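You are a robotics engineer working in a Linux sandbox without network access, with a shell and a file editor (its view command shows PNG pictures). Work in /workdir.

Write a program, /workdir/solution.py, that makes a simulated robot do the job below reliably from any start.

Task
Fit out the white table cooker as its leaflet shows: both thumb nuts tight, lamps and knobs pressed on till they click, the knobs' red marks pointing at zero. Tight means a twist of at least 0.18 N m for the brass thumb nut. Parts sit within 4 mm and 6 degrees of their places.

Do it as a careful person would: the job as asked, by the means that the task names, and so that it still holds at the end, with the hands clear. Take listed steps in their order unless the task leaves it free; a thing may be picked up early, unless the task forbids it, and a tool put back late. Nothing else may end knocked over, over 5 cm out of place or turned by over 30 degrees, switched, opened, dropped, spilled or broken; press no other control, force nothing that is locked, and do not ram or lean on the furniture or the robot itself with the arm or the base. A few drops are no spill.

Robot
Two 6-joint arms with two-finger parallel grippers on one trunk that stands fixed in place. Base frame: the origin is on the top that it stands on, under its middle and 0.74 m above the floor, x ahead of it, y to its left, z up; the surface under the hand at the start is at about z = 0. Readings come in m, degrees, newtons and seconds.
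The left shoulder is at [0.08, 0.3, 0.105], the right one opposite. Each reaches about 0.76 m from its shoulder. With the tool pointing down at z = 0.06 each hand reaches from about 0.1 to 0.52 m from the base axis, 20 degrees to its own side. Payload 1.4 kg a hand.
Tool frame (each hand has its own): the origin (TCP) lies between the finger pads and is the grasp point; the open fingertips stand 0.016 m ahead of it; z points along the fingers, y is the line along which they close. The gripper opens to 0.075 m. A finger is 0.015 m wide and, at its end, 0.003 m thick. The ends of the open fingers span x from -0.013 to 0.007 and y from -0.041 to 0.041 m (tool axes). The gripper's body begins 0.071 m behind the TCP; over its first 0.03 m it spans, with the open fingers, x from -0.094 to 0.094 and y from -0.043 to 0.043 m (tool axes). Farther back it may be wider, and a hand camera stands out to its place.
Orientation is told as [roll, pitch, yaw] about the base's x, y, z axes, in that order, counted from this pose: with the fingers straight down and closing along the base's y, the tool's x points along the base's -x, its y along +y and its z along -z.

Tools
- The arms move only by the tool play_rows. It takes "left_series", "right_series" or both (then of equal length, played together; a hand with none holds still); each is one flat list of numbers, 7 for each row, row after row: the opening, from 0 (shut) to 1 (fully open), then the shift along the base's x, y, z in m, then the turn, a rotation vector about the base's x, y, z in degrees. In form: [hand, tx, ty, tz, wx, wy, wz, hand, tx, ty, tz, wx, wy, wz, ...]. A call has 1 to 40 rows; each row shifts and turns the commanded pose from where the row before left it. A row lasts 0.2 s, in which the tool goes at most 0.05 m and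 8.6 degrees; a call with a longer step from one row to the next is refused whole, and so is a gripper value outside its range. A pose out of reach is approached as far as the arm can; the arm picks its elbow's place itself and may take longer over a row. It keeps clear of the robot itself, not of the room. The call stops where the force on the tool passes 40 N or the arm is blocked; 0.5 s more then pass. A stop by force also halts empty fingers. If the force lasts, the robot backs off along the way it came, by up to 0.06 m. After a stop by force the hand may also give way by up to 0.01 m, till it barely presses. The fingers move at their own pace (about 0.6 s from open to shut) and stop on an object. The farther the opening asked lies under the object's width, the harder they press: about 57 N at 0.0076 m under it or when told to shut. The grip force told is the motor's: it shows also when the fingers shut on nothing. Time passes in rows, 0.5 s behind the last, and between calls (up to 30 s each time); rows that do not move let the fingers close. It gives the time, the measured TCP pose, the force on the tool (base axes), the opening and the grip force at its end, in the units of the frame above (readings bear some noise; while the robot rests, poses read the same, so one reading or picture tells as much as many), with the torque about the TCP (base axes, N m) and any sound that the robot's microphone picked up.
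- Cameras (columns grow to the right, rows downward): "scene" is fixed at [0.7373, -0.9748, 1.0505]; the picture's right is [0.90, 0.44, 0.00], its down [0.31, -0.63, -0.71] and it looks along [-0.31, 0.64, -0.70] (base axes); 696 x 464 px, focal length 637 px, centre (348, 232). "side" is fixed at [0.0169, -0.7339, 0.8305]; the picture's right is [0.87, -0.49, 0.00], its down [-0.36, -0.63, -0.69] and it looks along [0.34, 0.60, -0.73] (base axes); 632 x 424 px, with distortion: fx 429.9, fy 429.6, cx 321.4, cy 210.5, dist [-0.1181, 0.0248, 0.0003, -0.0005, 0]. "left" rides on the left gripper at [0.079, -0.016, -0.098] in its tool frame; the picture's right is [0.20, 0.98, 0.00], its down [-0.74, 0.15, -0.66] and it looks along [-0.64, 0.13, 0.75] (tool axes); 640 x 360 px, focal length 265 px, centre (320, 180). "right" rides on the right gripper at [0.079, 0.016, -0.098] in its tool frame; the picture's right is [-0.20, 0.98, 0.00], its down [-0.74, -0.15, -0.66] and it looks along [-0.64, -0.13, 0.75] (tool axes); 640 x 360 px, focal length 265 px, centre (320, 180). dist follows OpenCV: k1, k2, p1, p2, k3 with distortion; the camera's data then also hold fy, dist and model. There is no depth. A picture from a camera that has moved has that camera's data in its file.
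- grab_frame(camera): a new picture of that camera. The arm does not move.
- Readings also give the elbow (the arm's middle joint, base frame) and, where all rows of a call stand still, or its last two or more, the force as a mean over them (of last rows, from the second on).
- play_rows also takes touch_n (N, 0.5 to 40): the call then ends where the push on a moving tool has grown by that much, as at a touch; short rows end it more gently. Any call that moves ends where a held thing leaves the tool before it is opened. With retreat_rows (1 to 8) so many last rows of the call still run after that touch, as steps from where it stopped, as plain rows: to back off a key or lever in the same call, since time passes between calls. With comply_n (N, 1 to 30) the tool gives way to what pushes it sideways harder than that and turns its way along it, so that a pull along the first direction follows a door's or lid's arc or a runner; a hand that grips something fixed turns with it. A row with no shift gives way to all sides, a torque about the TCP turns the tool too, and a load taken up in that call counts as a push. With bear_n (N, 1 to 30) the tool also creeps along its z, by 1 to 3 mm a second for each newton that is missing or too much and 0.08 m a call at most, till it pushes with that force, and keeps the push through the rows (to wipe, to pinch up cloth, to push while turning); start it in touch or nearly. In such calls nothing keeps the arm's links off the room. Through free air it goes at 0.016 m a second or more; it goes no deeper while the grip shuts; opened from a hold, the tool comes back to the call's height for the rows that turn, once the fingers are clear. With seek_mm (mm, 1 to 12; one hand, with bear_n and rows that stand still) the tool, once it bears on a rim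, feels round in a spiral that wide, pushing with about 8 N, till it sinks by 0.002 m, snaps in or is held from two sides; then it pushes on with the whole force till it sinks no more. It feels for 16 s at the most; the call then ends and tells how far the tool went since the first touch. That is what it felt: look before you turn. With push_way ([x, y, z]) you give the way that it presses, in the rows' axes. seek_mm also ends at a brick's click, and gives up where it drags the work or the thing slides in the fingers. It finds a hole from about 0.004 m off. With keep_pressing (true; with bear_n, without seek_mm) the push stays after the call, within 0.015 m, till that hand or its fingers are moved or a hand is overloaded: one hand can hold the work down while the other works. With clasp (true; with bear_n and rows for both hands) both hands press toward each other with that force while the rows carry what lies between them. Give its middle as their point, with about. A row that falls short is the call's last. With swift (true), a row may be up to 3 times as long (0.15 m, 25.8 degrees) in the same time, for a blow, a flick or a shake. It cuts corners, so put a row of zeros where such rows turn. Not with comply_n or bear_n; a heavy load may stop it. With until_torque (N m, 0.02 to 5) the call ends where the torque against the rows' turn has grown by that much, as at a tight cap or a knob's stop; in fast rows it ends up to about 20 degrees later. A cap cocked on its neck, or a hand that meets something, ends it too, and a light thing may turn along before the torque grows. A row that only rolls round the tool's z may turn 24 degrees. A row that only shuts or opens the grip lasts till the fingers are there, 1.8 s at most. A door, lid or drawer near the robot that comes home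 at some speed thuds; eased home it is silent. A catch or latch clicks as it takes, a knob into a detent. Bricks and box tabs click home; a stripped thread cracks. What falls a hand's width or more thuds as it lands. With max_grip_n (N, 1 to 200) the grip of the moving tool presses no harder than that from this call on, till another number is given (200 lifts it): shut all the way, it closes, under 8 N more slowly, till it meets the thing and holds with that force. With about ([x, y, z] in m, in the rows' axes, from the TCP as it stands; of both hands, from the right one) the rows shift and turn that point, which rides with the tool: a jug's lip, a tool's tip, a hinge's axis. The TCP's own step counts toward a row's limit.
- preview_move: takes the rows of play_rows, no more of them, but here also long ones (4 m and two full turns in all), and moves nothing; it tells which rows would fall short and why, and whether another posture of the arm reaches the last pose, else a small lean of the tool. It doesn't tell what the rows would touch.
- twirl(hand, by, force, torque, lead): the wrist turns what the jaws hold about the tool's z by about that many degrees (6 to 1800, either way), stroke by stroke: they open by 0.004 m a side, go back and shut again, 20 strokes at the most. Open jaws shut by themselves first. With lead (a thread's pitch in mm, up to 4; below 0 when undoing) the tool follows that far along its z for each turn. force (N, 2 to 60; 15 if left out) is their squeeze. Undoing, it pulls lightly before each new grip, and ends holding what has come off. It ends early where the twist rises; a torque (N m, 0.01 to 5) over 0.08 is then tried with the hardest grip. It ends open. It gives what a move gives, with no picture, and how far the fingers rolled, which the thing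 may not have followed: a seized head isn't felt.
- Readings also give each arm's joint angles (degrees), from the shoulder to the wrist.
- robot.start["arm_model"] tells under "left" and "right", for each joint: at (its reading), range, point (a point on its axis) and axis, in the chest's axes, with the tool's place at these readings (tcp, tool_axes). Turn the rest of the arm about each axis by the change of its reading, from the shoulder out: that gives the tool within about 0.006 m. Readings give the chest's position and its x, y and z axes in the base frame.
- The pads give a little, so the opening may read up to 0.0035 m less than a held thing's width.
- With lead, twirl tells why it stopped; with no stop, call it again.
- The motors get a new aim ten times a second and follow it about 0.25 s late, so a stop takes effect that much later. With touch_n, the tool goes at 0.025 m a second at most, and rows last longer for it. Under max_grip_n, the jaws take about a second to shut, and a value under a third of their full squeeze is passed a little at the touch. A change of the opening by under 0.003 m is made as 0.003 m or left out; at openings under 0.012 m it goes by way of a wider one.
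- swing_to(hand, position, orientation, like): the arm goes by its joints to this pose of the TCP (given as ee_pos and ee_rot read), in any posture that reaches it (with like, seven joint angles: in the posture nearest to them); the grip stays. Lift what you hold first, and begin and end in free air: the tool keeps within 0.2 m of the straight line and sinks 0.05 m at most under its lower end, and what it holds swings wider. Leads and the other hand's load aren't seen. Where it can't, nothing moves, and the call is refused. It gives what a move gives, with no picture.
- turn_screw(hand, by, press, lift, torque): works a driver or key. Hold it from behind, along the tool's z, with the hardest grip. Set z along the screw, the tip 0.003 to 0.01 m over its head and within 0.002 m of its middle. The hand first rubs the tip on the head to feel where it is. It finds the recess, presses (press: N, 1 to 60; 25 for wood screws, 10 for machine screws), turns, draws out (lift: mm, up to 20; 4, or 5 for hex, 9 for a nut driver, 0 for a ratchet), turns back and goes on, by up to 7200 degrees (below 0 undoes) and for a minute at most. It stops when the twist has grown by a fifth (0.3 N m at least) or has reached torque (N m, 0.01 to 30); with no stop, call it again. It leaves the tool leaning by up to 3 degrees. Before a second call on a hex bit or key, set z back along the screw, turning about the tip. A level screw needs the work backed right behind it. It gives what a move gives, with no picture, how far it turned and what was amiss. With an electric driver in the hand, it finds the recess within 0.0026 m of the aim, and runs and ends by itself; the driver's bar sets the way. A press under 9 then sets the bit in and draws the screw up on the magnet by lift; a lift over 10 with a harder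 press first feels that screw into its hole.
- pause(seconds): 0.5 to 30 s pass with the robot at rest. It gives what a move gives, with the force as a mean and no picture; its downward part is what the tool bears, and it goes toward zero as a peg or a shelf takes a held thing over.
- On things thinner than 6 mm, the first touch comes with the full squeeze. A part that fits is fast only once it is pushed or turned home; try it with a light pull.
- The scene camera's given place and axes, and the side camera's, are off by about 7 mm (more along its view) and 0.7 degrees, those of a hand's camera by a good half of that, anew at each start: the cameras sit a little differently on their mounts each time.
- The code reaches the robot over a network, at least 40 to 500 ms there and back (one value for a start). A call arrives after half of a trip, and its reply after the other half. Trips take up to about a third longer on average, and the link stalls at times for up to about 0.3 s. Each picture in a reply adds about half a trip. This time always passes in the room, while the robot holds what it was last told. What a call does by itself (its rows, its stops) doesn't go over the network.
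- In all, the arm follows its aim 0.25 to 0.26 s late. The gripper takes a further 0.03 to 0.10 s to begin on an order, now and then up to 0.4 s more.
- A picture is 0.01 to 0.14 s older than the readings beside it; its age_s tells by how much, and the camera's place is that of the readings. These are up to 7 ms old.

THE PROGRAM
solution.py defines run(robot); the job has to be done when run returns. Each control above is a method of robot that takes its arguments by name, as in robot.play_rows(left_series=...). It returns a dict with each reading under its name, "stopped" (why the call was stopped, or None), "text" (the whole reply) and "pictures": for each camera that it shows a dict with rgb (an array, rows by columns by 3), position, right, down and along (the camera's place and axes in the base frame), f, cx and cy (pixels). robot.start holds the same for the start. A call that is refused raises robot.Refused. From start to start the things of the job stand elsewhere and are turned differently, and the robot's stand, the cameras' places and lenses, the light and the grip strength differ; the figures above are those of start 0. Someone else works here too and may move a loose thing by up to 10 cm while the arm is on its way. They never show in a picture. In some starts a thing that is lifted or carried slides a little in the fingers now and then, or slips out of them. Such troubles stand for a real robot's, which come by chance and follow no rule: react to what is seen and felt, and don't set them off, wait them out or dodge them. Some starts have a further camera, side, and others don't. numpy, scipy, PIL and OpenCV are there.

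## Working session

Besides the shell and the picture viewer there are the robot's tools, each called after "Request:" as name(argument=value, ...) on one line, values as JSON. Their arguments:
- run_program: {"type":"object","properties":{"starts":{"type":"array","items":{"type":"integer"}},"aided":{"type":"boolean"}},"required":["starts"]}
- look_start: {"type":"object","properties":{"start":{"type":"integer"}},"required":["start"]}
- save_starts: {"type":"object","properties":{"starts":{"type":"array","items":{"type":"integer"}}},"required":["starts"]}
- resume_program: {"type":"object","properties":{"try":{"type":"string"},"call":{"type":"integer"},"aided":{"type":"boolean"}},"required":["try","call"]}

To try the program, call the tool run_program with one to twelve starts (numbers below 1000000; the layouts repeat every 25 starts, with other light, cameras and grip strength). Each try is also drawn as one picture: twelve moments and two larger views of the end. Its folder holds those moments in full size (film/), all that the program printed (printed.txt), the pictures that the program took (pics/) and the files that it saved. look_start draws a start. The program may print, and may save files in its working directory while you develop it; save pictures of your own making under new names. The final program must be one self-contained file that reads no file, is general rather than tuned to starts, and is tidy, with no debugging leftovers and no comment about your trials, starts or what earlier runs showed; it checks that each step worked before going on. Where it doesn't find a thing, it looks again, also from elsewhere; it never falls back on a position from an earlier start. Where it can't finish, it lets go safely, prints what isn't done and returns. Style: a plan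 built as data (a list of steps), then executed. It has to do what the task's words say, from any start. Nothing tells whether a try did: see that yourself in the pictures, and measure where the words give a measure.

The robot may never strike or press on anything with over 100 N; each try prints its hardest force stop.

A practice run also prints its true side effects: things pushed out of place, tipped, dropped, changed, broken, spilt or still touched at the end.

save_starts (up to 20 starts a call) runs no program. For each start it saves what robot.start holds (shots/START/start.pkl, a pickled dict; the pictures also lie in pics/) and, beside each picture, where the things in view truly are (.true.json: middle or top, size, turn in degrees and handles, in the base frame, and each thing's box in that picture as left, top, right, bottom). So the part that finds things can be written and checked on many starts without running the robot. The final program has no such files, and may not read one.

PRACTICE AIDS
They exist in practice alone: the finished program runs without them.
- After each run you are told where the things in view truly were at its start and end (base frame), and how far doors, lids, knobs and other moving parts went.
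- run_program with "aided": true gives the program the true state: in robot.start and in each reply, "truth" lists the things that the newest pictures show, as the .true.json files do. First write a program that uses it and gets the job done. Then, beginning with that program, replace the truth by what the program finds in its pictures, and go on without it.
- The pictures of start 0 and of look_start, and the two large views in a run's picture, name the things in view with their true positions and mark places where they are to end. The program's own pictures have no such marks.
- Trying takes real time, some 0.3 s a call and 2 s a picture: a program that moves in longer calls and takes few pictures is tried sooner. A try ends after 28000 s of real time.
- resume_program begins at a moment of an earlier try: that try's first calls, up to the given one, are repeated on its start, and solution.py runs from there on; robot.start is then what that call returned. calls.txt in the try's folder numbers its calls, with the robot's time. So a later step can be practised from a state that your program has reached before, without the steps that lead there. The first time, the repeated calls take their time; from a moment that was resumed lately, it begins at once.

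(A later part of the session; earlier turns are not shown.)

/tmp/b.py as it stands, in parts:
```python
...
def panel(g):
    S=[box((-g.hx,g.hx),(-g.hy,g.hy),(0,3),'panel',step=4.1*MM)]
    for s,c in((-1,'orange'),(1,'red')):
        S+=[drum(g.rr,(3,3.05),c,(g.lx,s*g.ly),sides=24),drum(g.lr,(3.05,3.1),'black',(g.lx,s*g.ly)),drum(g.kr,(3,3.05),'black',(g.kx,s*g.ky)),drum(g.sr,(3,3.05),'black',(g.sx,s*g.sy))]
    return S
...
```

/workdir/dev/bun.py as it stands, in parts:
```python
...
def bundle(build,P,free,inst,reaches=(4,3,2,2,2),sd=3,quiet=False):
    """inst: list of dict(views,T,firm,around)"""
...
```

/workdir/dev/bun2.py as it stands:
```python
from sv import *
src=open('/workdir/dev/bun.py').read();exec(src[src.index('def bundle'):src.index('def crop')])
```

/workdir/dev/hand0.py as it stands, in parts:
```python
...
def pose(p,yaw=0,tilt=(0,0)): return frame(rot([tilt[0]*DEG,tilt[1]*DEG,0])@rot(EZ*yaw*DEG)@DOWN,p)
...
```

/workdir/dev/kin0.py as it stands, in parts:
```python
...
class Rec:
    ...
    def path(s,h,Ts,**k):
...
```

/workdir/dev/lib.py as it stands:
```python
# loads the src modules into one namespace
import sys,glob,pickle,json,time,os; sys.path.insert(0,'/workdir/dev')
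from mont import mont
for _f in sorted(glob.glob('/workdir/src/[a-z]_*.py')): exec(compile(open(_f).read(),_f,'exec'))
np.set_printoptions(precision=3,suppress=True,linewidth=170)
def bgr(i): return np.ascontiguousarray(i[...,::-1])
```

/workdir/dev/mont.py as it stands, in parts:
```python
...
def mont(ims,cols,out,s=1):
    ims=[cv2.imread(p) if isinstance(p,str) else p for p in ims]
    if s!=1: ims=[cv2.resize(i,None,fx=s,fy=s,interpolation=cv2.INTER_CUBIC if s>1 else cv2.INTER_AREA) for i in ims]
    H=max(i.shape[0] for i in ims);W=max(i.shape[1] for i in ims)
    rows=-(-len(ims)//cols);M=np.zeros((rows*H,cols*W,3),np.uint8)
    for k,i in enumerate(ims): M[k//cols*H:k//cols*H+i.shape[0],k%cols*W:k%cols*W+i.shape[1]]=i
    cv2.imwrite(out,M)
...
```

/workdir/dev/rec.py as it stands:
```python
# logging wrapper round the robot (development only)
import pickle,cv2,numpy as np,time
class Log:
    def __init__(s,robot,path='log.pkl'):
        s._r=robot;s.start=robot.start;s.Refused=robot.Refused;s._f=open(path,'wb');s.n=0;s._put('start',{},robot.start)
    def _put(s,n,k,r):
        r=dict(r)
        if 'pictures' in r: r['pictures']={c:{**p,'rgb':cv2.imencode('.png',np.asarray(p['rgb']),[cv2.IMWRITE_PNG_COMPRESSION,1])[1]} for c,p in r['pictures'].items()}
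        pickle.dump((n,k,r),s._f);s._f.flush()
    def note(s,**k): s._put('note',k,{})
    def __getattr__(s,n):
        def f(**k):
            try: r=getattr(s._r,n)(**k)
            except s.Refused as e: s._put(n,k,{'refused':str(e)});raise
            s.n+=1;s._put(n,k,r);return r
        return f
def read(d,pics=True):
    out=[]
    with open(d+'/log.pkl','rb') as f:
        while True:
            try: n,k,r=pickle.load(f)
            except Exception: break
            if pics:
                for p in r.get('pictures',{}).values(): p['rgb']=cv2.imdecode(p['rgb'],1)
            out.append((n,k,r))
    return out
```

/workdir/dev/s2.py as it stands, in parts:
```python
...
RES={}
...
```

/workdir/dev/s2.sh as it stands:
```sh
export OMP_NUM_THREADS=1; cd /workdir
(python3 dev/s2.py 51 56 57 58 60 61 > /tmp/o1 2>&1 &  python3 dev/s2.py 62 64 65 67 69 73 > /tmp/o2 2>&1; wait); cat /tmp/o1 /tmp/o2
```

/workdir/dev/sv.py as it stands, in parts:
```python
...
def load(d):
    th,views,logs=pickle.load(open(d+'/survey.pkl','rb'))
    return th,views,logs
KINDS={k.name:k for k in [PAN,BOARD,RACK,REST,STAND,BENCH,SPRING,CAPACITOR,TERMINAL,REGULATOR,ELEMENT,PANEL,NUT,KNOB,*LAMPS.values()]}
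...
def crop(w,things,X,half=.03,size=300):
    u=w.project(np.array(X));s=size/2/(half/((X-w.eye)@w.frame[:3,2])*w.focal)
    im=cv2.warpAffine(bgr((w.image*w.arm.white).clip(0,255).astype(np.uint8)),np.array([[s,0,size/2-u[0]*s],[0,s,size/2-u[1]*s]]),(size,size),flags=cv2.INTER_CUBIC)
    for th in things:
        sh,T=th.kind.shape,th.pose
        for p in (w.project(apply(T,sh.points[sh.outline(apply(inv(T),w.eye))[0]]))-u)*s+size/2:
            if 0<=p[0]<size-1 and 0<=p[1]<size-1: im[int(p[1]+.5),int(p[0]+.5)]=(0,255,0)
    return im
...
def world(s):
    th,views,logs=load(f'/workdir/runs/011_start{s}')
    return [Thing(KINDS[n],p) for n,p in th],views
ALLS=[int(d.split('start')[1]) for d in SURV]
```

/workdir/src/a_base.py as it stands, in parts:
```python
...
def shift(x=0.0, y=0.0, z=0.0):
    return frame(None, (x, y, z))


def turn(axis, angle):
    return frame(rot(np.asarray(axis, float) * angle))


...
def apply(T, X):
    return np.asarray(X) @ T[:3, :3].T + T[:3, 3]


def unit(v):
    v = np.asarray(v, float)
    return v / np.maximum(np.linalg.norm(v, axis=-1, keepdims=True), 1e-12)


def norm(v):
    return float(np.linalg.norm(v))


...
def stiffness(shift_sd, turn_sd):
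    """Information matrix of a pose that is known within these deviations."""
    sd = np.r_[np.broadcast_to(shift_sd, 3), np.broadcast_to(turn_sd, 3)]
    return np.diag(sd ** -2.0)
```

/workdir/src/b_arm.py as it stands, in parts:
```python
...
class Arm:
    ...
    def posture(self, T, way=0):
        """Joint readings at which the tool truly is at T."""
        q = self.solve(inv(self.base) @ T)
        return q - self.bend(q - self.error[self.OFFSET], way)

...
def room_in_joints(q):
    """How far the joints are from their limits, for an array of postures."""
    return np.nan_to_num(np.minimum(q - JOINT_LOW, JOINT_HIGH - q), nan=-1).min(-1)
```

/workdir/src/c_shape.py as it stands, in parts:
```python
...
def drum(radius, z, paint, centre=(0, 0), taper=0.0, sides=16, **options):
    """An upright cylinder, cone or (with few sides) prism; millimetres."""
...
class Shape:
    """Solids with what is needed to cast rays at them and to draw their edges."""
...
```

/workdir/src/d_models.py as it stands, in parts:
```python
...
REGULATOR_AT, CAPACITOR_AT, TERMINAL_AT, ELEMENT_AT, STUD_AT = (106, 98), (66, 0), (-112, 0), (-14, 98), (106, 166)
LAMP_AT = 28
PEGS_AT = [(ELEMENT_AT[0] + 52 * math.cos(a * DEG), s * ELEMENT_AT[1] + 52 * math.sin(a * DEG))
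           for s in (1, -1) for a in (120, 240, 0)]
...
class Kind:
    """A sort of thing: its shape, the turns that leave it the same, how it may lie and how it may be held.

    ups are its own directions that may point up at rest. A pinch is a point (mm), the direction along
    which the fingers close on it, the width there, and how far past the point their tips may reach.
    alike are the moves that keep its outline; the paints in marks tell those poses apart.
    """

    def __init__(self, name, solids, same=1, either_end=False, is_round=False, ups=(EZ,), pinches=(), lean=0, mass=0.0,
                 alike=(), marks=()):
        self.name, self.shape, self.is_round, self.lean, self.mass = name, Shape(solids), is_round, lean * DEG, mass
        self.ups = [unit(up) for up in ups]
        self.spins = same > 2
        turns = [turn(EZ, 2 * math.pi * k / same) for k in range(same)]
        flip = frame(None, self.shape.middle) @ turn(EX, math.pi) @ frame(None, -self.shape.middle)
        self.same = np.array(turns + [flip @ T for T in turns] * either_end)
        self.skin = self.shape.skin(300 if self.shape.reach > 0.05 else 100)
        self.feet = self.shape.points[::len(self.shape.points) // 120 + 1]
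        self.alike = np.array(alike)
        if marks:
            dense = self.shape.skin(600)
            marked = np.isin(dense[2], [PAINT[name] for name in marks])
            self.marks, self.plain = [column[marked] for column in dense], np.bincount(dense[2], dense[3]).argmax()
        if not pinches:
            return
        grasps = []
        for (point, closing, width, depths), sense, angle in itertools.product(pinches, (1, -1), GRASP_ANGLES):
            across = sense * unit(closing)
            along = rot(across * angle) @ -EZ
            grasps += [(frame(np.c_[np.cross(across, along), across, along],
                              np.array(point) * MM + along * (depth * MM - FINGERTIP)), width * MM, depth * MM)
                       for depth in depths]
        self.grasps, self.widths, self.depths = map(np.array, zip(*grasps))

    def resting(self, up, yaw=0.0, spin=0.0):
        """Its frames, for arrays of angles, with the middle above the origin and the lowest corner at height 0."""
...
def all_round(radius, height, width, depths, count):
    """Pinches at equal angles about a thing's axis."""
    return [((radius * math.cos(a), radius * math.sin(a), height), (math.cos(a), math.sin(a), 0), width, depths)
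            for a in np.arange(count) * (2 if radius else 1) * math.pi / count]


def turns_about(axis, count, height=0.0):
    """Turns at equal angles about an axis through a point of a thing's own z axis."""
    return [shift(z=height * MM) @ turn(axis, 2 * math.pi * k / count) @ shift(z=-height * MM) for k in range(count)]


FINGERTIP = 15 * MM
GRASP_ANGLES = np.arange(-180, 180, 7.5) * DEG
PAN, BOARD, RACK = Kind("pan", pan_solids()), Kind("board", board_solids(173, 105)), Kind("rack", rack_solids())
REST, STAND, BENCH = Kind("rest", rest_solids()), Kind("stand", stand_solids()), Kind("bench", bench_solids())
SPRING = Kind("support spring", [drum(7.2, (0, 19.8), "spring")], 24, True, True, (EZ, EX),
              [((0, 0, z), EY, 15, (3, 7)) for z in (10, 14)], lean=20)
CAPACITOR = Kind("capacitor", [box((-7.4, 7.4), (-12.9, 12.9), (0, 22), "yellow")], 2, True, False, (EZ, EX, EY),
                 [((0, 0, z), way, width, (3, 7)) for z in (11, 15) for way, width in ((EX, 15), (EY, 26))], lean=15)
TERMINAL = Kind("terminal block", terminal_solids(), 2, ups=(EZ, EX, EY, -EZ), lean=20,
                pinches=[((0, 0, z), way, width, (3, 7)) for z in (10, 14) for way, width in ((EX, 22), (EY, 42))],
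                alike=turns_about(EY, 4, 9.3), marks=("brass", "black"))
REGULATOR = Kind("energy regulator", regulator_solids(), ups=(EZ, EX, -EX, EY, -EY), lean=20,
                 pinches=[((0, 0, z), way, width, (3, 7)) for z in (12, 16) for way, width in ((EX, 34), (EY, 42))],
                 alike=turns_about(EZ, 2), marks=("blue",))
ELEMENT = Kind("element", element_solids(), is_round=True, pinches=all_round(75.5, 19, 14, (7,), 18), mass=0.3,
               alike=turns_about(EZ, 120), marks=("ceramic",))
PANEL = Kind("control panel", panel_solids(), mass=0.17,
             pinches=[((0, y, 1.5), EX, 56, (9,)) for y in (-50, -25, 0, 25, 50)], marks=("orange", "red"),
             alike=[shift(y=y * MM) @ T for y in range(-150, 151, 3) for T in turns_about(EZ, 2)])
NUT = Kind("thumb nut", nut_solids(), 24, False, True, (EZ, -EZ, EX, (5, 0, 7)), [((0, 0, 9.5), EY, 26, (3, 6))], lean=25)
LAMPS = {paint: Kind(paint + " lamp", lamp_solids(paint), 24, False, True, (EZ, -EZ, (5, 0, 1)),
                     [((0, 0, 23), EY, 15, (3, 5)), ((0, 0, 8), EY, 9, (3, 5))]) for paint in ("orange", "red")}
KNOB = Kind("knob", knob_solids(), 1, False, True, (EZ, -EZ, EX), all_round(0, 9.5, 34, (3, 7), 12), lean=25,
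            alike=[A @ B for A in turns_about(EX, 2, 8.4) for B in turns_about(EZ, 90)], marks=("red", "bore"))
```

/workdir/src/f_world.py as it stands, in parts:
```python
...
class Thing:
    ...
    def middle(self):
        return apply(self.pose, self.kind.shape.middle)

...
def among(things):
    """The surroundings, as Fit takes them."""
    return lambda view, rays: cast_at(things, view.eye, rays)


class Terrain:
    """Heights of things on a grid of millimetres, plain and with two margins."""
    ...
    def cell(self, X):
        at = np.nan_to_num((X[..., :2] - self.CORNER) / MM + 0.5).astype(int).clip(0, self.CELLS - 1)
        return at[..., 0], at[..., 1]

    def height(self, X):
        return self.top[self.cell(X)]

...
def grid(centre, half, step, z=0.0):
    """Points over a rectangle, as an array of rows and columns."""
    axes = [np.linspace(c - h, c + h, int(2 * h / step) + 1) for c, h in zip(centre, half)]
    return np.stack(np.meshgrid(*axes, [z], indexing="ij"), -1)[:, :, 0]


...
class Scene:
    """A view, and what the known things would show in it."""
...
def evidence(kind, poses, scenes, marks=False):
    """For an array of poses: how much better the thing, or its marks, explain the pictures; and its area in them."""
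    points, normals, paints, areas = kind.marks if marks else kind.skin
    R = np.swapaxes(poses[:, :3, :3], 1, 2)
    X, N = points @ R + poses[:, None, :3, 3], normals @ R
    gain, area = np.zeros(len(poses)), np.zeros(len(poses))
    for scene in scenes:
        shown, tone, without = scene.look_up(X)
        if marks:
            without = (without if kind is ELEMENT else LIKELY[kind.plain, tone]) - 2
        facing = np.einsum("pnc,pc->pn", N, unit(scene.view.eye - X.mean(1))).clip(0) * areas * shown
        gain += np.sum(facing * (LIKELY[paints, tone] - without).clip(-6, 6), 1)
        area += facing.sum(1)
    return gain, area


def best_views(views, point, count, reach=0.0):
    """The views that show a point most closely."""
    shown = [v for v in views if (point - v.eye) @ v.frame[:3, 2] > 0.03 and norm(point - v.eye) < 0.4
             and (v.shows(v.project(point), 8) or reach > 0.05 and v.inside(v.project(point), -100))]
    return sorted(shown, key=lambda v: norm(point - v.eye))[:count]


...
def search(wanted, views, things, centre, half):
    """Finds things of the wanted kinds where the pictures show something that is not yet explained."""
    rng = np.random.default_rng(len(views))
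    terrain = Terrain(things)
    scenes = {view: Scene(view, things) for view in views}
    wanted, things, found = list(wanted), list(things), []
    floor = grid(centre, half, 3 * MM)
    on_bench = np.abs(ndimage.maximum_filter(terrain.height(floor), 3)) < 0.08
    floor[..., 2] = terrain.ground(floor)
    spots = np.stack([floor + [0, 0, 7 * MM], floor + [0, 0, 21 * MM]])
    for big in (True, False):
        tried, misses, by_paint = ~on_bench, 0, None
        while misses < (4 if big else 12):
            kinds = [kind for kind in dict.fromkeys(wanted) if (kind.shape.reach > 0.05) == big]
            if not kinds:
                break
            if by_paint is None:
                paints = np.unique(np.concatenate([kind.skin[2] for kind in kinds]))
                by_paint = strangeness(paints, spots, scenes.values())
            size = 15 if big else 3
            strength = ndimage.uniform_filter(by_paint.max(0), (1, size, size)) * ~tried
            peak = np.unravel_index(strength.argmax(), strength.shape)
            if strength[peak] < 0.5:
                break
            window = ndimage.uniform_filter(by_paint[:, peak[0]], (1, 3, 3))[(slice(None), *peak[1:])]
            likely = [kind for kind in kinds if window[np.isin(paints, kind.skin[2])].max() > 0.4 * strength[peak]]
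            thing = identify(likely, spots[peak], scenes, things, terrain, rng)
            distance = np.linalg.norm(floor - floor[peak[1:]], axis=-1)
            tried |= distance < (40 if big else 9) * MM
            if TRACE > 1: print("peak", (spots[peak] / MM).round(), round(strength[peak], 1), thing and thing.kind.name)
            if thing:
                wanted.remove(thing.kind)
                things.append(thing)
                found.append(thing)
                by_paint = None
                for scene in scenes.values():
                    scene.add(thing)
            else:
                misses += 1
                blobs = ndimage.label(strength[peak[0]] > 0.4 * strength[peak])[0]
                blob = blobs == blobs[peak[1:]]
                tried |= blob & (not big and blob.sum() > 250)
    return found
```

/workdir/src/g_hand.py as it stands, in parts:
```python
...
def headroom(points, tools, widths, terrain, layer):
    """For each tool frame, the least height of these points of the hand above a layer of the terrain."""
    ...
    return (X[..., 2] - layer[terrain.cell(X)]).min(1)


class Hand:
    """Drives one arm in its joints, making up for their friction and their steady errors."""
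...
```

```bash
cd /workdir; export OMP_NUM_THREADS=1; python3 - <<'E'
s=open('src/f_world.py').read()
s=s.replace('''            size = 15 if big else 3
            strength = ndimage.uniform_filter(by_paint.max(0), (1, size, size)) * ~tried
            peak = np.unravel_index(strength.argmax(), strength.shape)
            if strength[peak] < 0.5:
                break
''','''            strange = by_paint.max(0)
            strength = ndimage.uniform_filter(strange, (1, 15, 15) if big else (1, 3, 3))
            sprawl = ndimage.uniform_filter(strange.clip(0), (1, 19, 19), mode="nearest") * (not big)
            peak = np.unravel_index(np.argmax((strength - 1.3 * sprawl) * ~tried), strength.shape)
            if strength[peak] < 0.5 or tried[peak[1:]]:
                break
''')
a=s.index("                blobs = ndimage.label");b=s.index("    return found")
s=s[:a]+"                tried |= distance < 12 * MM * sprawl[peak]\n"+s[b:]
open('src/f_world.py','w').write(s)
E
cat > /tmp/a.py <<'E'
import sys;sys.path.insert(0,'/workdir/dev')
from sv import *
ims=[]
for s,name in((58,'element'),(65,'element'),(61,'terminal block')):
    th,views=world(s);F=[Thing(KINDS[n],p) for n,p in pickle.load(open(f'/tmp/RES{s}.pkl','rb'))]
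    f=min([f for f in F if f.kind.name==name],key=lambda f:f.middle[1]);k=f.kind
    V=best_views(views,f.middle,8,k.shape.reach);sc=[Scene(v,th) for v in V]
    for c in sc:
        g,a=evidence(k,f.pose@k.alike,[c],True);print(s,name,(np.roll(g,4)[:14]*1e6).round(),round(a.max()*1e6))
    X=f.middle if name!='element' else f.pose[:3,3]-[.085,0,-.02]
    row=[crop(v,[f],X,.04 ,180) for v in V];ims+=row+[np.zeros((180,180,3),np.uint8)]*(8-len(row))
mont(ims,8,'v/a.png',1)
E
python3 /tmp/a.py; sh dev/s2.sh
```

```text
58 element [0. 0. 0. 0. 0. 0. 0. 0. 0. 0. 0. 0. 0. 0.] 729
58 element [2254. 2197. 2076. 1516. 1892. 1376.  974.    0.    0.    0.    0.    0.    0.    0.] 724
58 element [ -285.   423.   197.   196.  1383.  1454.  2011.  2575.  2618.  1135.   522.   438.  -650. -1611.] 755
58 element [1184. 2077. 2198. 3240. 3789. 3847. 3870. 3830. 4366. 4510. 4388. 4237. 3717. 3497.] 772
58 element [  0.   0.   0.   0.   0.   0.   0.   0.   0.   0.   0. 181.  37. -84.] 750
58 element [0. 0. 0. 0. 0. 0. 0. 0. 0. 0. 0. 0. 0. 0.] 277
58 element [ 1449.  1409.  1302.  1194.  2053.  2010.  2643.  2869.  2852.  3012.  1392.   206.  -445. -1157.] 790
58 element [3540. 3237. 2974. 3209. 2976. 2192. 2238. 1353. 1389. 1313.  387.  356.  353.    0.] 794
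65 element [0. 0. 0. 0. 0. 0. 0. 0. 0. 0. 0. 0. 0. 0.] 730
65 element [ 607.  755. 1139. 2065. 2645. 2632. 2870. 3031. 3529. 3556. 2808. 2614. 2719. 2191.] 650
65 element [0. 0. 0. 0. 0. 0. 0. 0. 0. 0. 0. 0. 0. 0.] 772
65 element [ 2288.  2182.  2055.  2582.  2596.  2465.  2527.  2647.  3020.  2886.   720.   127.  -268. -1056.] 789
65 element [0. 0. 0. 0. 0. 0. 0. 0. 0. 0. 0. 0. 0. 0.] 280
65 element [0. 0. 0. 0. 0. 0. 0. 0. 0. 0. 0. 0. 0. 0.] 778
65 element [2280. 3082. 2540. 3689. 3771. 3997. 4269. 4227. 4141. 4246. 3456. 4190. 3973. 3092.] 777
65 element [3190. 2893. 2790. 2414. 2368. 1542. 1374.  409.  445.    0.    0.    0.    0.    0.] 798
61 terminal block [192. -37.  -5.  39.] 135
61 terminal block [ 220.  -81. -151.  -80.] 137
51 26.4s missing []
  orange lamp     [ 474. -212.   23.] tilt 10 yaw 51 sup 0.84 mean 2.8
56 26.0s missing []
  capacitor       [407. 249.  19.] tilt 0 yaw -173 sup 0.74 mean 4.5 BAD suppressor capacitor [ 0.4  0.9 -0.3] 0 7
  energy regulator[  52. -410.   19.] tilt 87 yaw -38 sup 0.90 mean 2.7 FALSE
57 33.2s missing ['energy regulator', 'energy regulator']
  support spring  [ 211. -467.    7.] tilt 90 yaw 108 sup 0.43 mean 2.7 BAD support spring [1.3 0.4 0.3] 90 0
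  support spring  [ 396. -224.    7.] tilt 90 yaw 105 sup 0.45 mean 3.8 BAD support spring [1.  0.4 0.1] 90 0
  support spring  [ 424. -227.    7.] tilt 90 yaw 113 sup 0.47 mean 3.5 BAD support spring [-0.3  0.6  0.2] 90 0
58 28.5s missing []
  element         [ 230. -343.   22.] tilt 0 yaw -11 sup 0.66 mean 4.7 BAD cooker element [ 0.8  1.8 -0.9] 0 -11
  support spring  [ 254. -225.    7.] tilt 90 yaw -87 sup 0.50 mean 3.4 BAD support spring [ 0.2 -0.6  0.3] 90 0
  terminal block  [ 146. -343.   23.] tilt 179 yaw 120 sup 0.84 mean 2.1 FALSE
60 33.3s missing ['red lamp']
61 28.1s missing []
  terminal block  [484. 235.  16.] tilt 169 yaw 148 sup 0.72 mean 2.5 BAD porcelain terminal block [-0.4  0.2  0.4] 17 0
62 26.4s missing []
  support spring  [ 431. -227.    7.] tilt 90 yaw 106 sup 0.35 mean 3.4 BAD support spring [1.  1.1 0.3] 90 0
  capacitor       [291. 449.   7.] tilt 90 yaw 174 sup 0.44 mean 4.6 BAD suppressor capacitor [-0.7 -2.4 -0.7] 90 0
  knob            [390. 443.  12.] tilt 20 yaw 71 sup 0.72 mean 5.3
64 29.2s missing ['red lamp']
  orange lamp     [ 440. -230.    7.] tilt 79 yaw -73 sup 0.79 mean 2.4
  terminal block  [459. 262.  17.] tilt 0 yaw 176 sup 0.45 mean 3.6 BAD porcelain terminal block [-1.1  0.2 -0.7] 0 -6
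65 28.5s missing []
  element         [ 230. -343.   22.] tilt 0 yaw -11 sup 0.59 mean 4.7 BAD cooker element [ 1.2  1.8 -1. ] 0 -11
  terminal block  [ 145. -342.   22.] tilt 179 yaw 95 sup 0.74 mean 2.3 FALSE
  energy regulator[443. 381.  31.] tilt 0 yaw -96 sup 0.36 mean 4.3 BAD energy regulator [ 3.6 -1.  -1. ] 0 -8
  energy regulator[451. 339.  31.] tilt 0 yaw -2 sup 0.38 mean 3.5 BAD energy regulator [ 2.  11.  -1.1] 0 -2
  capacitor       [495. 392.   7.] tilt 90 yaw 136 sup 0.68 mean 3.6 BAD suppressor capacitor [ 2.3 -1.  -0.7] 90 0
67 37.1s missing ['energy regulator']
  knob            [390. 444.  12.] tilt 20 yaw -50 sup 0.77 mean 5.4
  orange lamp     [ 470. -225.    7.] tilt 79 yaw -45 sup 0.77 mean 2.7
69 23.8s missing []
  support spring  [ 393. -222.    7.] tilt 90 yaw 99 sup 0.38 mean 2.9 BAD support spring [2.5 0.4 0.2] 90 0
  knob            [373. 445.  14.] tilt 19 yaw 20 sup 0.86 mean 5.3
73 26.3s missing []
  energy regulator[452. 403.  31.] tilt 0 yaw -0 sup 0.65 mean 4.7 BAD energy regulator [ 2.5  0.9 -0.8] 0 0
```

View /workdir/v/a.png

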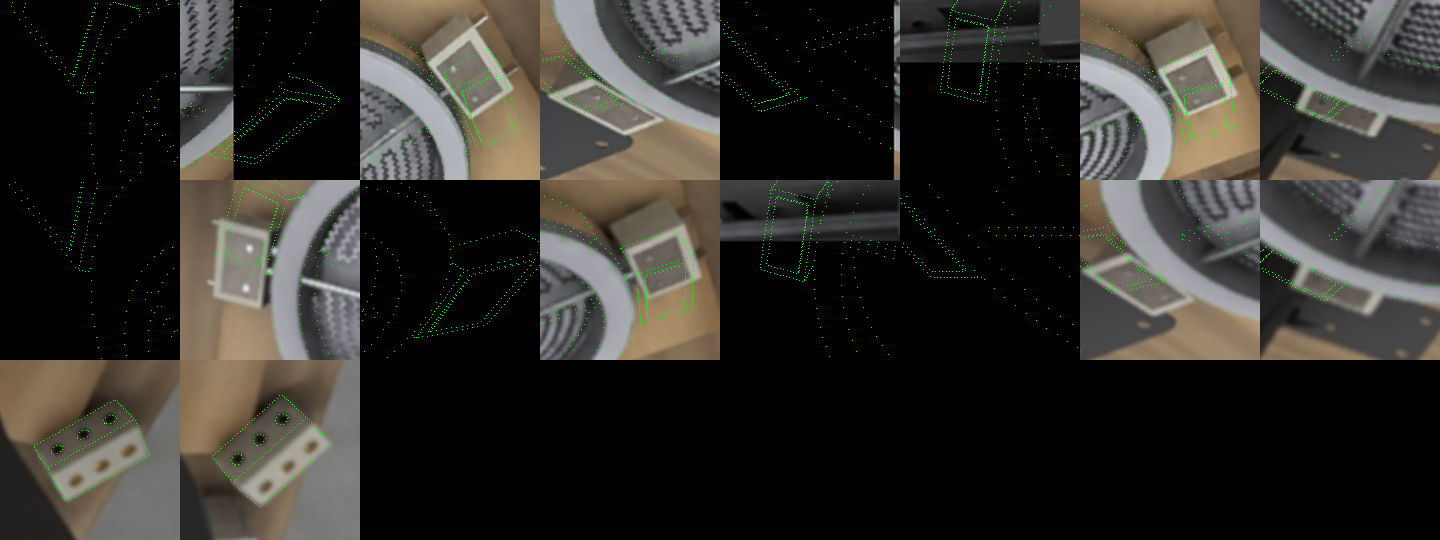

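```bash
cd /workdir; export OMP_NUM_THREADS=1; python3 - <<'E'
s=open('src/f_world.py').read()
s=s.replace('''            without = (without if kind is ELEMENT else LIKELY[kind.plain, tone]) - 2
''','''            without = LIKELY[kind.plain[:, None, None], tone].max(0) - 2
''')
s=s.replace('''            sprawl = ndimage.uniform_filter(strange.clip(0), (1, 19, 19), mode="nearest") * (not big)
''','''            wide, close = (ndimage.uniform_filter(strange.clip(0), (1, n, n), mode="nearest") for n in (31, 19))
            sprawl = (1.6 * wide - 0.6 * close) * (not big)
''').replace("1.3 * sprawl","2 * sprawl")
s=s.replace("    on_bench = np.abs(ndimage.maximum_filter(terrain.height(floor), 3)) < 0.08\n","    on_bench = (np.abs(ndimage.maximum_filter(terrain.height(floor), 3)) < 0.08) & (floor[..., 0] > 0.115)\n")
open('src/f_world.py','w').write(s)
s=open('src/d_models.py').read()
s=s.replace("alike=(), marks=()):","alike=(), marks=(), plain=()):").replace("the paints in marks tell those poses apart.","the paints in marks, seen against those in plain, tell them apart.")
s=s.replace("[column[marked] for column in dense], np.bincount(dense[2], dense[3]).argmax()","[column[marked] for column in dense], np.array([PAINT[name] for name in plain])")
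s=s.replace('marks=("brass", "black"))','marks=("brass", "black"), plain=("white",))').replace('marks=("blue",))','marks=("blue",), plain=("case", "plate", "mirror"))')
s=s.replace('marks=("ceramic",))','marks=("lid",), plain=("table", "board", "ring", "coil", "panel"))').replace('marks=("orange", "red"),\n','marks=("orange", "red"), plain=("panel",),\n').replace('marks=("red", "bore"))','marks=("red", "bore"), plain=("white",))')
open('src/d_models.py','w').write(s)
E
cat > /tmp/a.py <<'E'
import sys;sys.path.insert(0,'/workdir/dev')
from bun2 import *
W={}
for s in ALLS:
    th,views=world(s);W[s]=th,views,[Thing(KINDS[n],p) for n,p in pickle.load(open(f'/tmp/RES{s}.pkl','rb'))]
def insts(k,maxn=14):
    o=[]
    for s,(th,views,F) in W.items():
        for f in F:
            if f.kind is k and f.pose[2,2]>.9999 and f.middle[0]>.17: o.append(dict(views=best_views(views,f.middle,5),T=f.pose,firm=stiffness([.003,.003,.0003],[.001,.001,.1]),around=among(th+[g for g in F if g is not f])))
    return o[:maxn]
def term(g):
    solids = [box((-g.w, g.w), (-g.l, g.l), (0, g.h), "white")]
    for y in (-g.y, 0, g.y): solids += [drum(g.r, (18, g.sh), "brass", (0, y), sides=10), drum(g.br, (-g.w-.1, g.w+.1), "black", (-g.bz, y), sides=10).at(turn(EY, 90 * DEG))]
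    return solids
bundle(term,dict(w=10.8,l=20.8,h=18.6,y=13,r=3.3,sh=19.5,br=2.8,bz=9.5),['w','l','h','y','r','sh','br','bz'],insts(TERMINAL))
bundle(lambda g:[box((-g.w,g.w),(-g.l,g.l),(0,g.h),'yellow')],dict(w=7.4,l=12.9,h=22),['w','l','h'],insts(CAPACITOR))
bundle(lambda g:[drum(g.r,(0,g.h),'spring')],dict(r=7.2,h=19.8),['r','h'],insts(SPRING,30))
bundle(lambda g:[drum(g.r, (g.a, g.h), "brass", sides=20), drum(g.c, (0, g.a), "brass"),drum(g.b, (-0.1, g.h+.1), "bore", sides=10)],dict(r=13.1,a=5,h=14,c=6.2,b=2.6),['r','a','h','b'],insts(NUT,20))
bundle(lambda g:[drum(g.r, (0, g.h), "white", taper=g.t, sides=24), box((-15.2, -1.7), (-1.4, 1.4), (16, g.h+.2), "red")],dict(r=16.8,h=16.8,t=.4),['r','h','t'],insts(KNOB,20))
E
python3 /tmp/a.py
```

```text
support 0.75 {'w': '10.89(0.05)', 'l': '20.83(0.06)', 'h': '18.38(0.13)', 'y': '13.04(0.07)', 'r': '3.15(0.05)', 'sh': '19.50(0.16)', 'br': '2.58(0.08)', 'bz': '7.68(0.17)'}
support 0.77 {'w': '7.33(0.06)', 'l': '12.63(0.07)', 'h': '21.25(0.21)'}
support 0.81 {'r': '7.00(0.04)', 'h': '19.72(0.14)'}
support 0.80 {'r': '13.09(0.03)', 'a': '5.28(0.17)', 'h': '13.32(0.14)', 'b': '2.68(0.06)'}
support 0.77 {'r': '16.98(0.07)', 'h': '16.35(0.11)', 't': '0.45(0.07)'}
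```

```bash
cd /workdir; cat > src/i_plan.py <<'E'


# ------------------------------------------------------------------------------------------------
# The plan, and choosing how to hold a thing
# ------------------------------------------------------------------------------------------------

class Step:
    """One part and its place in the pan's frame (mm).

    engage is how far above its place the part meets what guides it; slack how far above it may be let go.
    host is the step whose part has the hole or the shaft that this one goes on.
    """

    def __init__(self, name, kind, at, engage, slack, finish="lay", host=None):
        self.name, self.kind, self.finish, self.host = name, kind, finish, host
        self.place, self.engage, self.slack = shift(*np.array(at) * MM), engage * MM, slack * MM


def both_sides(name, kind, at, z, *numbers, hosts=(None, None), **options):
    return [Step(f"{word} {name}", kind, (at[0], side * at[1], z), *numbers, host=host, **options)
            for word, side, host in zip(("right", "left"), (-1, 1), hosts)]


REGULATOR_STEPS = both_sides("regulator", REGULATOR, REGULATOR_AT, 8, 6, 2)
PANEL_STEP = Step("control panel", PANEL, (STUD_AT[0], 0, 39), 16, 0)
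PLAN = [
    *(Step(f"spring {k + 1}", SPRING, (*at, 8), 10.5, 4) for k, at in enumerate(PEGS_AT)),
    Step("capacitor", CAPACITOR, (*CAPACITOR_AT, 8), 6, 2),
    Step("terminal block", TERMINAL, (*TERMINAL_AT, 8), 6, 2),
    *REGULATOR_STEPS,
    *both_sides("element", ELEMENT, ELEMENT_AT, 28, 11, 0),
    PANEL_STEP,
    *both_sides("thumb nut", NUT, STUD_AT, 42, 11, 0, finish="screw"),
    Step("orange lamp", LAMPS["orange"], (STUD_AT[0], -LAMP_AT, 25), 17, 6, "press", PANEL_STEP),
    Step("red lamp", LAMPS["red"], (STUD_AT[0], LAMP_AT, 25), 17, 6, "press", PANEL_STEP),
    *both_sides("knob", KNOB, REGULATOR_AT, 43, 12, 0, finish="press", hosts=REGULATOR_STEPS),
]

HOVER = 30 * MM
GAPS = (4.5 * MM, 2.2 * MM)
STEEPEST = 52 * DEG


def tilt_of(tools):
    return np.arccos(-tools[..., 2, 2].clip(-1, 1))


def rate(hand, tools, widths, terrain, gap=GAPS[1], hover=HOVER):
    """How well a hand can come down to each tool frame and work its fingers there: 1.5 at best, -9 if not at all."""
    shape, quality = tools.shape[:-2], np.full(tools.shape[:-2], -9.0).ravel()
    tools, widths = tools.reshape(-1, 4, 4), np.broadcast_to(widths, shape).ravel()
    usable = np.flatnonzero((tilt_of(tools) < STEEPEST) & (np.abs(tools[:, 2, 1]) < 0.45))
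    for k in np.array_split(usable, len(usable) // 2000 + 1):
        room = np.minimum(*(room_in_joints(hand.arm.posture(shift(z=z) @ tools[k])) for z in (0, hover)))
        k, room = k[room > 0.5 * DEG], room[room > 0.5 * DEG]
        tips = np.minimum(*(headroom(TIP_POINTS, tools[k], widths[k] + g, terrain, terrain.near) for g in (0, 2 * gap)))
        k, room, tips = k[tips > 0], room[tips > 0], tips[tips > 0]
        body = headroom(BODY_POINTS, tools[k], widths[k] + 2 * gap, terrain, terrain.near)
        cramped = np.minimum(headroom(TIP_POINTS[::3], tools[k], widths[k] + 2 * gap, terrain, terrain.wide),
                             headroom(BODY_POINTS, tools[k], widths[k] + 2 * gap, terrain, terrain.wide))
        quality[k] = np.where(body > 0, 1.5 - 0.45 * (tilt_of(tools[k]) / (45 * DEG)) ** 2
                              - 0.6 * (1 - room / (10 * DEG)).clip(0) - 0.25 * (2.5 - tips / MM).clip(0)
                              - 0.12 * (4 - body / MM).clip(0) - 0.05 * (-cramped / MM).clip(0, 6), -9)
    return quality.reshape(shape)


class Planner:
    """Weighs the ways of bringing one thing to its place: at once, or by putting it down and taking it anew."""

    GOOD = 0.35

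    def __init__(self, hands, step, goal, terrain):
        self.hands, self.step, self.kind, self.terrain = hands, step, step.kind, terrain
        self.goals = np.array([shift(z=z) @ goal @ S for z in sorted({0, step.slack}) for S in step.kind.same])
        self.early = 0.2 * (self.goals[:, 2, 3] - np.tile((goal @ step.kind.same)[:, 2, 3], 2)[:len(self.goals)] > MM)
        self.firm = -0.04 * (self.kind.depths.max() - self.kind.depths) / MM
        self.rng = np.random.default_rng(0)
        self.at_goal = {hand: self.rate_goals(hand, self.kind.grasps, self.kind.widths).max(0) + self.firm
                        for hand in hands}

    def rate_goals(self, hand, grasps, widths):
        """Quality for each of the goal frames and each grasp."""
        tools = self.goals[:, None] @ grasps
        quality = rate(hand, tools, widths, self.terrain, hover=self.step.engage + 15 * MM) - self.early[:, None]
        if self.step.finish == "screw":
            for angle in (-50 * DEG, 50 * DEG):
                quality = np.minimum(quality, rate(hand, tools @ turn(EZ, angle), widths, self.terrain))
            quality[tilt_of(tools) > 5 * DEG] = -9
        return quality

    def free_spots(self):
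        """The roomiest places on the bench, the boards, the pan's floor and the panel."""
        top = self.terrain.top
        level = (self.terrain.near - cv2.erode(top, np.ones((3, 3), np.uint8)) < 0.3 * MM) & (top > -MM)
        room = cv2.distanceTransform((level & ((top < 10 * MM) | (np.abs(top - 42 * MM) < 2 * MM))).astype(np.uint8),
                                     cv2.DIST_L2, 3) * MM
        spots = grid((0.28, self.goals[0, 1, 3] * 0.1), (0.17, 0.44), 4 * MM).reshape(-1, 3)
        spots[:, 2] = self.terrain.height(spots)
        room, chosen = room[self.terrain.cell(spots)].clip(0, self.kind.shape.reach + 0.04), []
        while room.max() > self.kind.shape.reach * 0.9 + 3 * MM and len(chosen) < 24:
            chosen.append(np.r_[spots[room.argmax()], room.max()])
            room[np.linalg.norm(spots - chosen[-1][:3], axis=1) < 0.06] = 0
        return np.array(chosen).reshape(-1, 4)

    def ways_to_rest(self, grasps, merit):
        """The best ways of letting go over the origin: grasp index, frame at rest, frame at the release."""
        kind, ways = self.kind, []
        rolls = np.array(turns_about(EZ, 24)) if kind.is_round else np.eye(4)[None]
        for up in kind.rests:
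            rests = kind.resting(up) @ (kind.same if kind.spins else kind.same[:, None] @ rolls).reshape(-1, 4, 4)
            if abs(up[2]) > 0.99:
                rests = rests[np.unique(np.round(rests[:, 2, 2]), return_index=True)[1]]
            tools = rests[:, None] @ grasps
            tilt = np.where(np.abs(tools[..., 2, 1]) < 0.15, tilt_of(tools), math.pi)
            score = merit - 0.45 * ((tilt - 15 * DEG).clip(0) / (45 * DEG)) ** 2 + self.rng.uniform(0, 0.1, tilt.shape)
            for i, k in zip(*np.unravel_index(np.argsort(-score, None)[:24], score.shape)):
                corners, middle = apply(rests[i], kind.shape.corners), apply(rests[i], kind.shape.middle)
                ahead = unit(tools[i, k, :3, 2] * [1, 1, 0] + 1e-9)
                tipping = math.atan2((corners[corners[:, 2] < MM] @ ahead).max(), middle[2])
                lean = np.clip(tilt[i, k] - 28 * DEG, 0, min(0.6 * tipping, 30 * DEG))
                leaning = shift(*middle) @ turn(np.cross(ahead, -EZ), lean) @ shift(*-middle) @ rests[i]
                if tilt[i, k] - lean < STEEPEST:
                    ways.append((k, rests[i], shift(z=-apply(leaning, kind.shape.corners)[:, 2].min()) @ leaning))
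        return ways

    def prospects(self, poses):
        """How near a thing at rest in each of these poses is to its place."""
        kind = self.kind
        frames = (poses[:, None] @ kind.same[::3 if kind.spins else 1])[:, :, None]
        rights = np.arccos(-kind.grasps[:, 2, 2].clip(-1, 1)) < 58 * DEG
        value = np.zeros(len(poses))
        for hand in self.hands:
            for bonus, merit in ((1.5, self.at_goal[hand]), (0.2, np.where(rights, 1 + self.firm, -9))):
                tilts = tilt_of(frames @ kind.grasps[::1][merit > self.GOOD]) if (merit > self.GOOD).any() else None
                if tilts is None:
                    continue
                usable = np.flatnonzero(merit > self.GOOD)
                score = merit[usable] - 0.45 * (tilts.min(1) / (45 * DEG)) ** 2 + self.rng.uniform(0, 0.3, len(usable))
                picked = usable[np.argsort(-score, 1)[:, :16]]
                quality = rate(hand, frames @ kind.grasps[picked][:, None], kind.widths[picked][:, None], self.terrain)
                quality = np.minimum(quality.max(1), merit[picked]).max(1)
                value = np.maximum(value, np.where(quality > self.GOOD, quality + bonus, 0))
        return value

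    def stopover(self, hand, grasps, widths, merit):
        """The best way to put the thing down: quality, prospect, grasp index, frames at rest and at the release."""
        ways, spots = self.ways_to_rest(grasps, merit), self.free_spots()
        if not ways or not len(spots):
            return -9, 0, 0, None, None
        index, rests, releases = map(np.array, zip(*ways))
        places = np.array([[shift(*spot[:3]) @ turn(EZ, a * DEG) for a in range(0, 360, 20)] for spot in spots])
        quality = rate(hand, places[:, :, None] @ (releases @ grasps[index]), widths[index], self.terrain, GAPS[0])
        quality = np.minimum(quality - 0.3 * (1 - spots[:, 3, None, None] / spots[0, 3]), merit[index])
        ups = np.round(rests[:, 2, 2])
        picks = []
        for spot, up in itertools.product(range(len(spots)), np.unique(ups)):
            own = np.where(ups == up, quality[spot], -9)
            picks += [(spot, yaw, own[yaw].argmax()) for yaw in np.argsort(-own.max(1))[:8] if own[yaw].max() > 0]
        if not picks:
            return -9, 0, 0, None, None
        spot, yaw, way = np.array(picks).T
        poses = places[spot, yaw] @ rests[way]
        prospect = self.prospects(poses)
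        carried = np.linalg.norm(poses[:, :2, 3] - (self.goals[0, :2, 3] + hand.tool[:2, 3]) / 2, axis=1)
        k = np.argmax(quality[spot, yaw, way] + prospect - 0.5 * carried)
        return (quality[spot[k], yaw[k], way[k]], prospect[k], index[way[k]], poses[k],
                places[spot[k], yaw[k]] @ releases[way[k]])

    def pick(self, pose, shunned=()):
        """The best way to take the thing: score, hand, the tool's frame in the thing's, its width, the finger gap."""
        kind, choices, ratings = self.kind, [], {}
        tools = (pose @ kind.same)[:, None] @ kind.grasps
        for hand in self.hands:
            quality = np.array([rate(hand, tools, kind.widths, self.terrain, gap) - 0.2 * k
                                for k, gap in enumerate(GAPS)])
            for tool in shunned:
                quality -= 0.3 * (np.einsum("skij,ij->sk", tools[..., :3, :3], tool[:3, :3]) > 2.85)
            ratings[hand], best = quality, quality.max((0, 1)) + self.firm
            both = np.minimum(best, self.at_goal[hand])
            k = np.argmax(both + 0.3 * (best + self.at_goal[hand]))
            choices.append((both[k], hand, k))
        if max(choice[0] for choice in choices) < 0.75:
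            for hand in self.hands:
                best = ratings[hand].max((0, 1)) + self.firm
                usable = np.flatnonzero(best > -0.3)
                if len(usable):
                    quality, prospect, k, *_ = self.stopover(hand, kind.grasps[usable], kind.widths[usable], best[usable])
                    choices.append((min(quality, 1.1) - 0.35 + 0.25 * (min(prospect, 2.5) - 2.5), hand, usable[k]))
        score, hand, k = max(choices, key=lambda choice: choice[0])
        gap, same = np.unravel_index(ratings[hand][:, :, k].argmax(), ratings[hand].shape[:2])
        if TRACE: print("  plan", kind.name, [(round(c[0], 2), c[1].name) for c in choices], "tilt", round(tilt_of(tools[same, k]) / DEG))
        return score, hand, kind.same[same] @ kind.grasps[k], kind.widths[k], GAPS[gap]
E
python3 - <<'E'
s=open('/workdir/src/d_models.py').read()
s=s.replace("pinches=(), lean=0, mass=0.0,\n                 alike=(), marks=(), plain=()):","pinches=(), mass=0.0,\n                 alike=(), marks=(), plain=(), rests=None):")
s=s.replace("self.name, self.shape, self.is_round, self.lean, self.mass = name, Shape(solids), is_round, lean * DEG, mass","self.name, self.shape, self.is_round, self.mass = name, Shape(solids), is_round, mass")
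s=s.replace("        self.spins = same > 2\n","        self.rests = [unit(up) for up in rests or ups]\n        self.spins = same > 2\n")
import re
s=re.sub(r", lean=\d+","",s)
s=s.replace("for (point, closing, width, depths), sense, angle in itertools.product(pinches, (1, -1), GRASP_ANGLES):","angles = np.arange(-15, 16, 7.5) if mass else np.arange(-180, 180, 7.5)\n        for (point, closing, width, depths), sense, angle in itertools.product(pinches, (1, -1), angles * DEG):")
s=s.replace("GRASP_ANGLES = np.arange(-180, 180, 7.5) * DEG\n","")
s=s.replace("[((0, 0, 9.5), EY, 26, (3, 6))])","[((0, 0, 9.5), EY, 26, (3, 6))],\n           rests=(EZ, EX))")
s=s.replace('''((0, 0, 8), EY, 9, (3, 5))]) for paint''','''((0, 0, 9), EY, 10, (3,))], rests=((5, 0, 1),))
         for paint''').replace("all_round(75.5, 19, 14, (7,), 18)","all_round(75.5, 19, 14, (8,), 24)")
s=s.replace("ups are its own directions that may point up at rest.","ups are its own directions that may point up at rest; rests those with which it may be put down.\n   ")
open('/workdir/src/d_models.py','w').write(s)
E
cat > dev/p1.py <<'E'
# dry run of the planner on surveyed worlds
from sv import *
from rec import read
lib.TRACE=False
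for s in map(int,sys.argv[1:]):
    th,views=world(s);F=[Thing(KINDS[n],p) for n,p in pickle.load(open(f'/tmp/RES{s}.pkl','rb'))];pan=th[0].pose
    st=read(f'runs/011_start{s}')[0][2];R=type('r',(),{'start':st});hands=[Hand(R,n) for n in HANDS[::-1]];hands[0].arm=views[0].arm;hands[1].arm=views[-1].arm
    th+=[Thing(REST,shift(z=-f.pose[2,3])@f.pose) for f in F if f.kind is PANEL];th+=F;out=[];t=time.time()
    for step in PLAN:
        goal=pan@step.place;C=[f for f in F if f.kind is step.kind and f.slot is None]
        if not C: out.append(step.name+':none');continue
        f=min(C,key=lambda f:norm(f.middle-goal[:3,3])+(abs(f.pose[2,2])<.99));o=step.name+':'
        for n in range(5):
            P=Planner(hands,step,goal,Terrain([g for g in th if g is not f]));sc,h,G,w,gp=P.pick(f.pose)
            o+=' %s%.1f/t%.0f'%(h.name[0],sc,tilt_of(f.pose@G)/DEG)
            if sc<-2: o+=' FAIL';break
            q=P.rate_goals(h,G[None],w)[:,0]
            if q.max()>.2: f.pose=goal;f.slot=step;o+='>%.1f/t%.0f'%(q.max(),tilt_of(P.goals[q.argmax()]@G)/DEG);break
            q,pr,k,rest,rel=P.stopover(h,G[None],np.array([w]),np.ones(1))
            if rest is None: o+=' NOSTOP';break
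            f.pose=rest;o+='~(%.0f,%.0f up%.0f q%.1f p%.1f)'%(*(f.middle[:2]/MM),rest[2,2],q,pr)
        f.slot=step;f.pose=goal;out.append(o)
    print(s,'%.0fs'%(time.time()-t),' | '.join(out))
E
export OMP_NUM_THREADS=1; python3 dev/p1.py 51 & python3 dev/p1.py 67; wait
```

```text
67 26s spring 1: r1.5/t7>1.5/t8 | spring 2: r1.5/t0>1.5/t0 | spring 3: r1.5/t7>1.5/t8 | spring 4: r0.4/t23~(358,-375 up-1 q1.0 p3.0) r1.5/t0>1.5/t0 | spring 5: r0.4/t23~(358,-376 up-1 q1.0 p3.0) r1.5/t0>1.5/t0 | spring 6: r0.5/t23~(358,-375 up1 q1.0 p3.0) r1.5/t0>1.5/t0 | capacitor: l1.5/t7>1.5/t8 | terminal block: l1.5/t0>1.5/t0 | right regulator: l0.9/t44>1.2/t38 | left regulator:none | right element: r1.5/t0>1.5/t0 | left element: l1.5/t0>1.5/t0 | control panel: r1.1/t8>1.1/t8 | right thumb nut: l0.8/t0~(162,210 up1 q1.0 p2.8) r1.3/t0>1.5/t0 | left thumb nut: l1.0/t0>1.0/t0 | orange lamp: r0.7/t4~(242,-144 up0 q1.0 p2.4) r0.8/t41>1.0/t38 | red lamp: r1.2/t15>1.2/t15 | right knob: l1.1/t30>1.3/t30 | left knob: l1.0/t27>1.4/t8
51 41s spring 1: r1.3/t30>1.3/t30 | spring 2: r1.4/t15>1.4/t15 | spring 3: r1.3/t30>1.3/t30 | spring 4: r1.5/t0>1.5/t0 | spring 5: r0.5/t22~(350,-345 up1 q1.0 p3.0) r1.5/t0>1.5/t0 | spring 6: r0.6/t23~(330,-44 up-1 q1.0 p3.0) r1.5/t0>1.5/t0 | capacitor: l0.4/t22~(342,437 up1 q0.8 p3.0) l1.5/t8>1.5/t8 | terminal block: l1.5/t0>1.5/t0 | right regulator: l1.3/t30>1.3/t30 | left regulator: l1.5/t0>1.5/t0 | right element: r1.5/t0>1.5/t0 | left element: l1.5/t0>1.5/t0 | control panel: l1.0/t8>1.0/t8 | right thumb nut: l0.4/t0~(238,225 up1 q1.0 p1.2) r0.4/t30~(350,-307 up1 q1.0 p1.2) r0.4/t0~(350,-307 up1 q1.0 p1.2) r0.4/t0~(350,-307 up1 q1.0 p1.2) r0.4/t0~(350,-307 up1 q1.0 p1.2) | left thumb nut: l1.1/t0>1.1/t0 | orange lamp: r1.2/t14>1.2/t23 | red lamp: r1.1/t30>1.1/t30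 | right knob: l1.2/t22>1.3/t23 | left knob: l1.3/t7>1.5/t8
```

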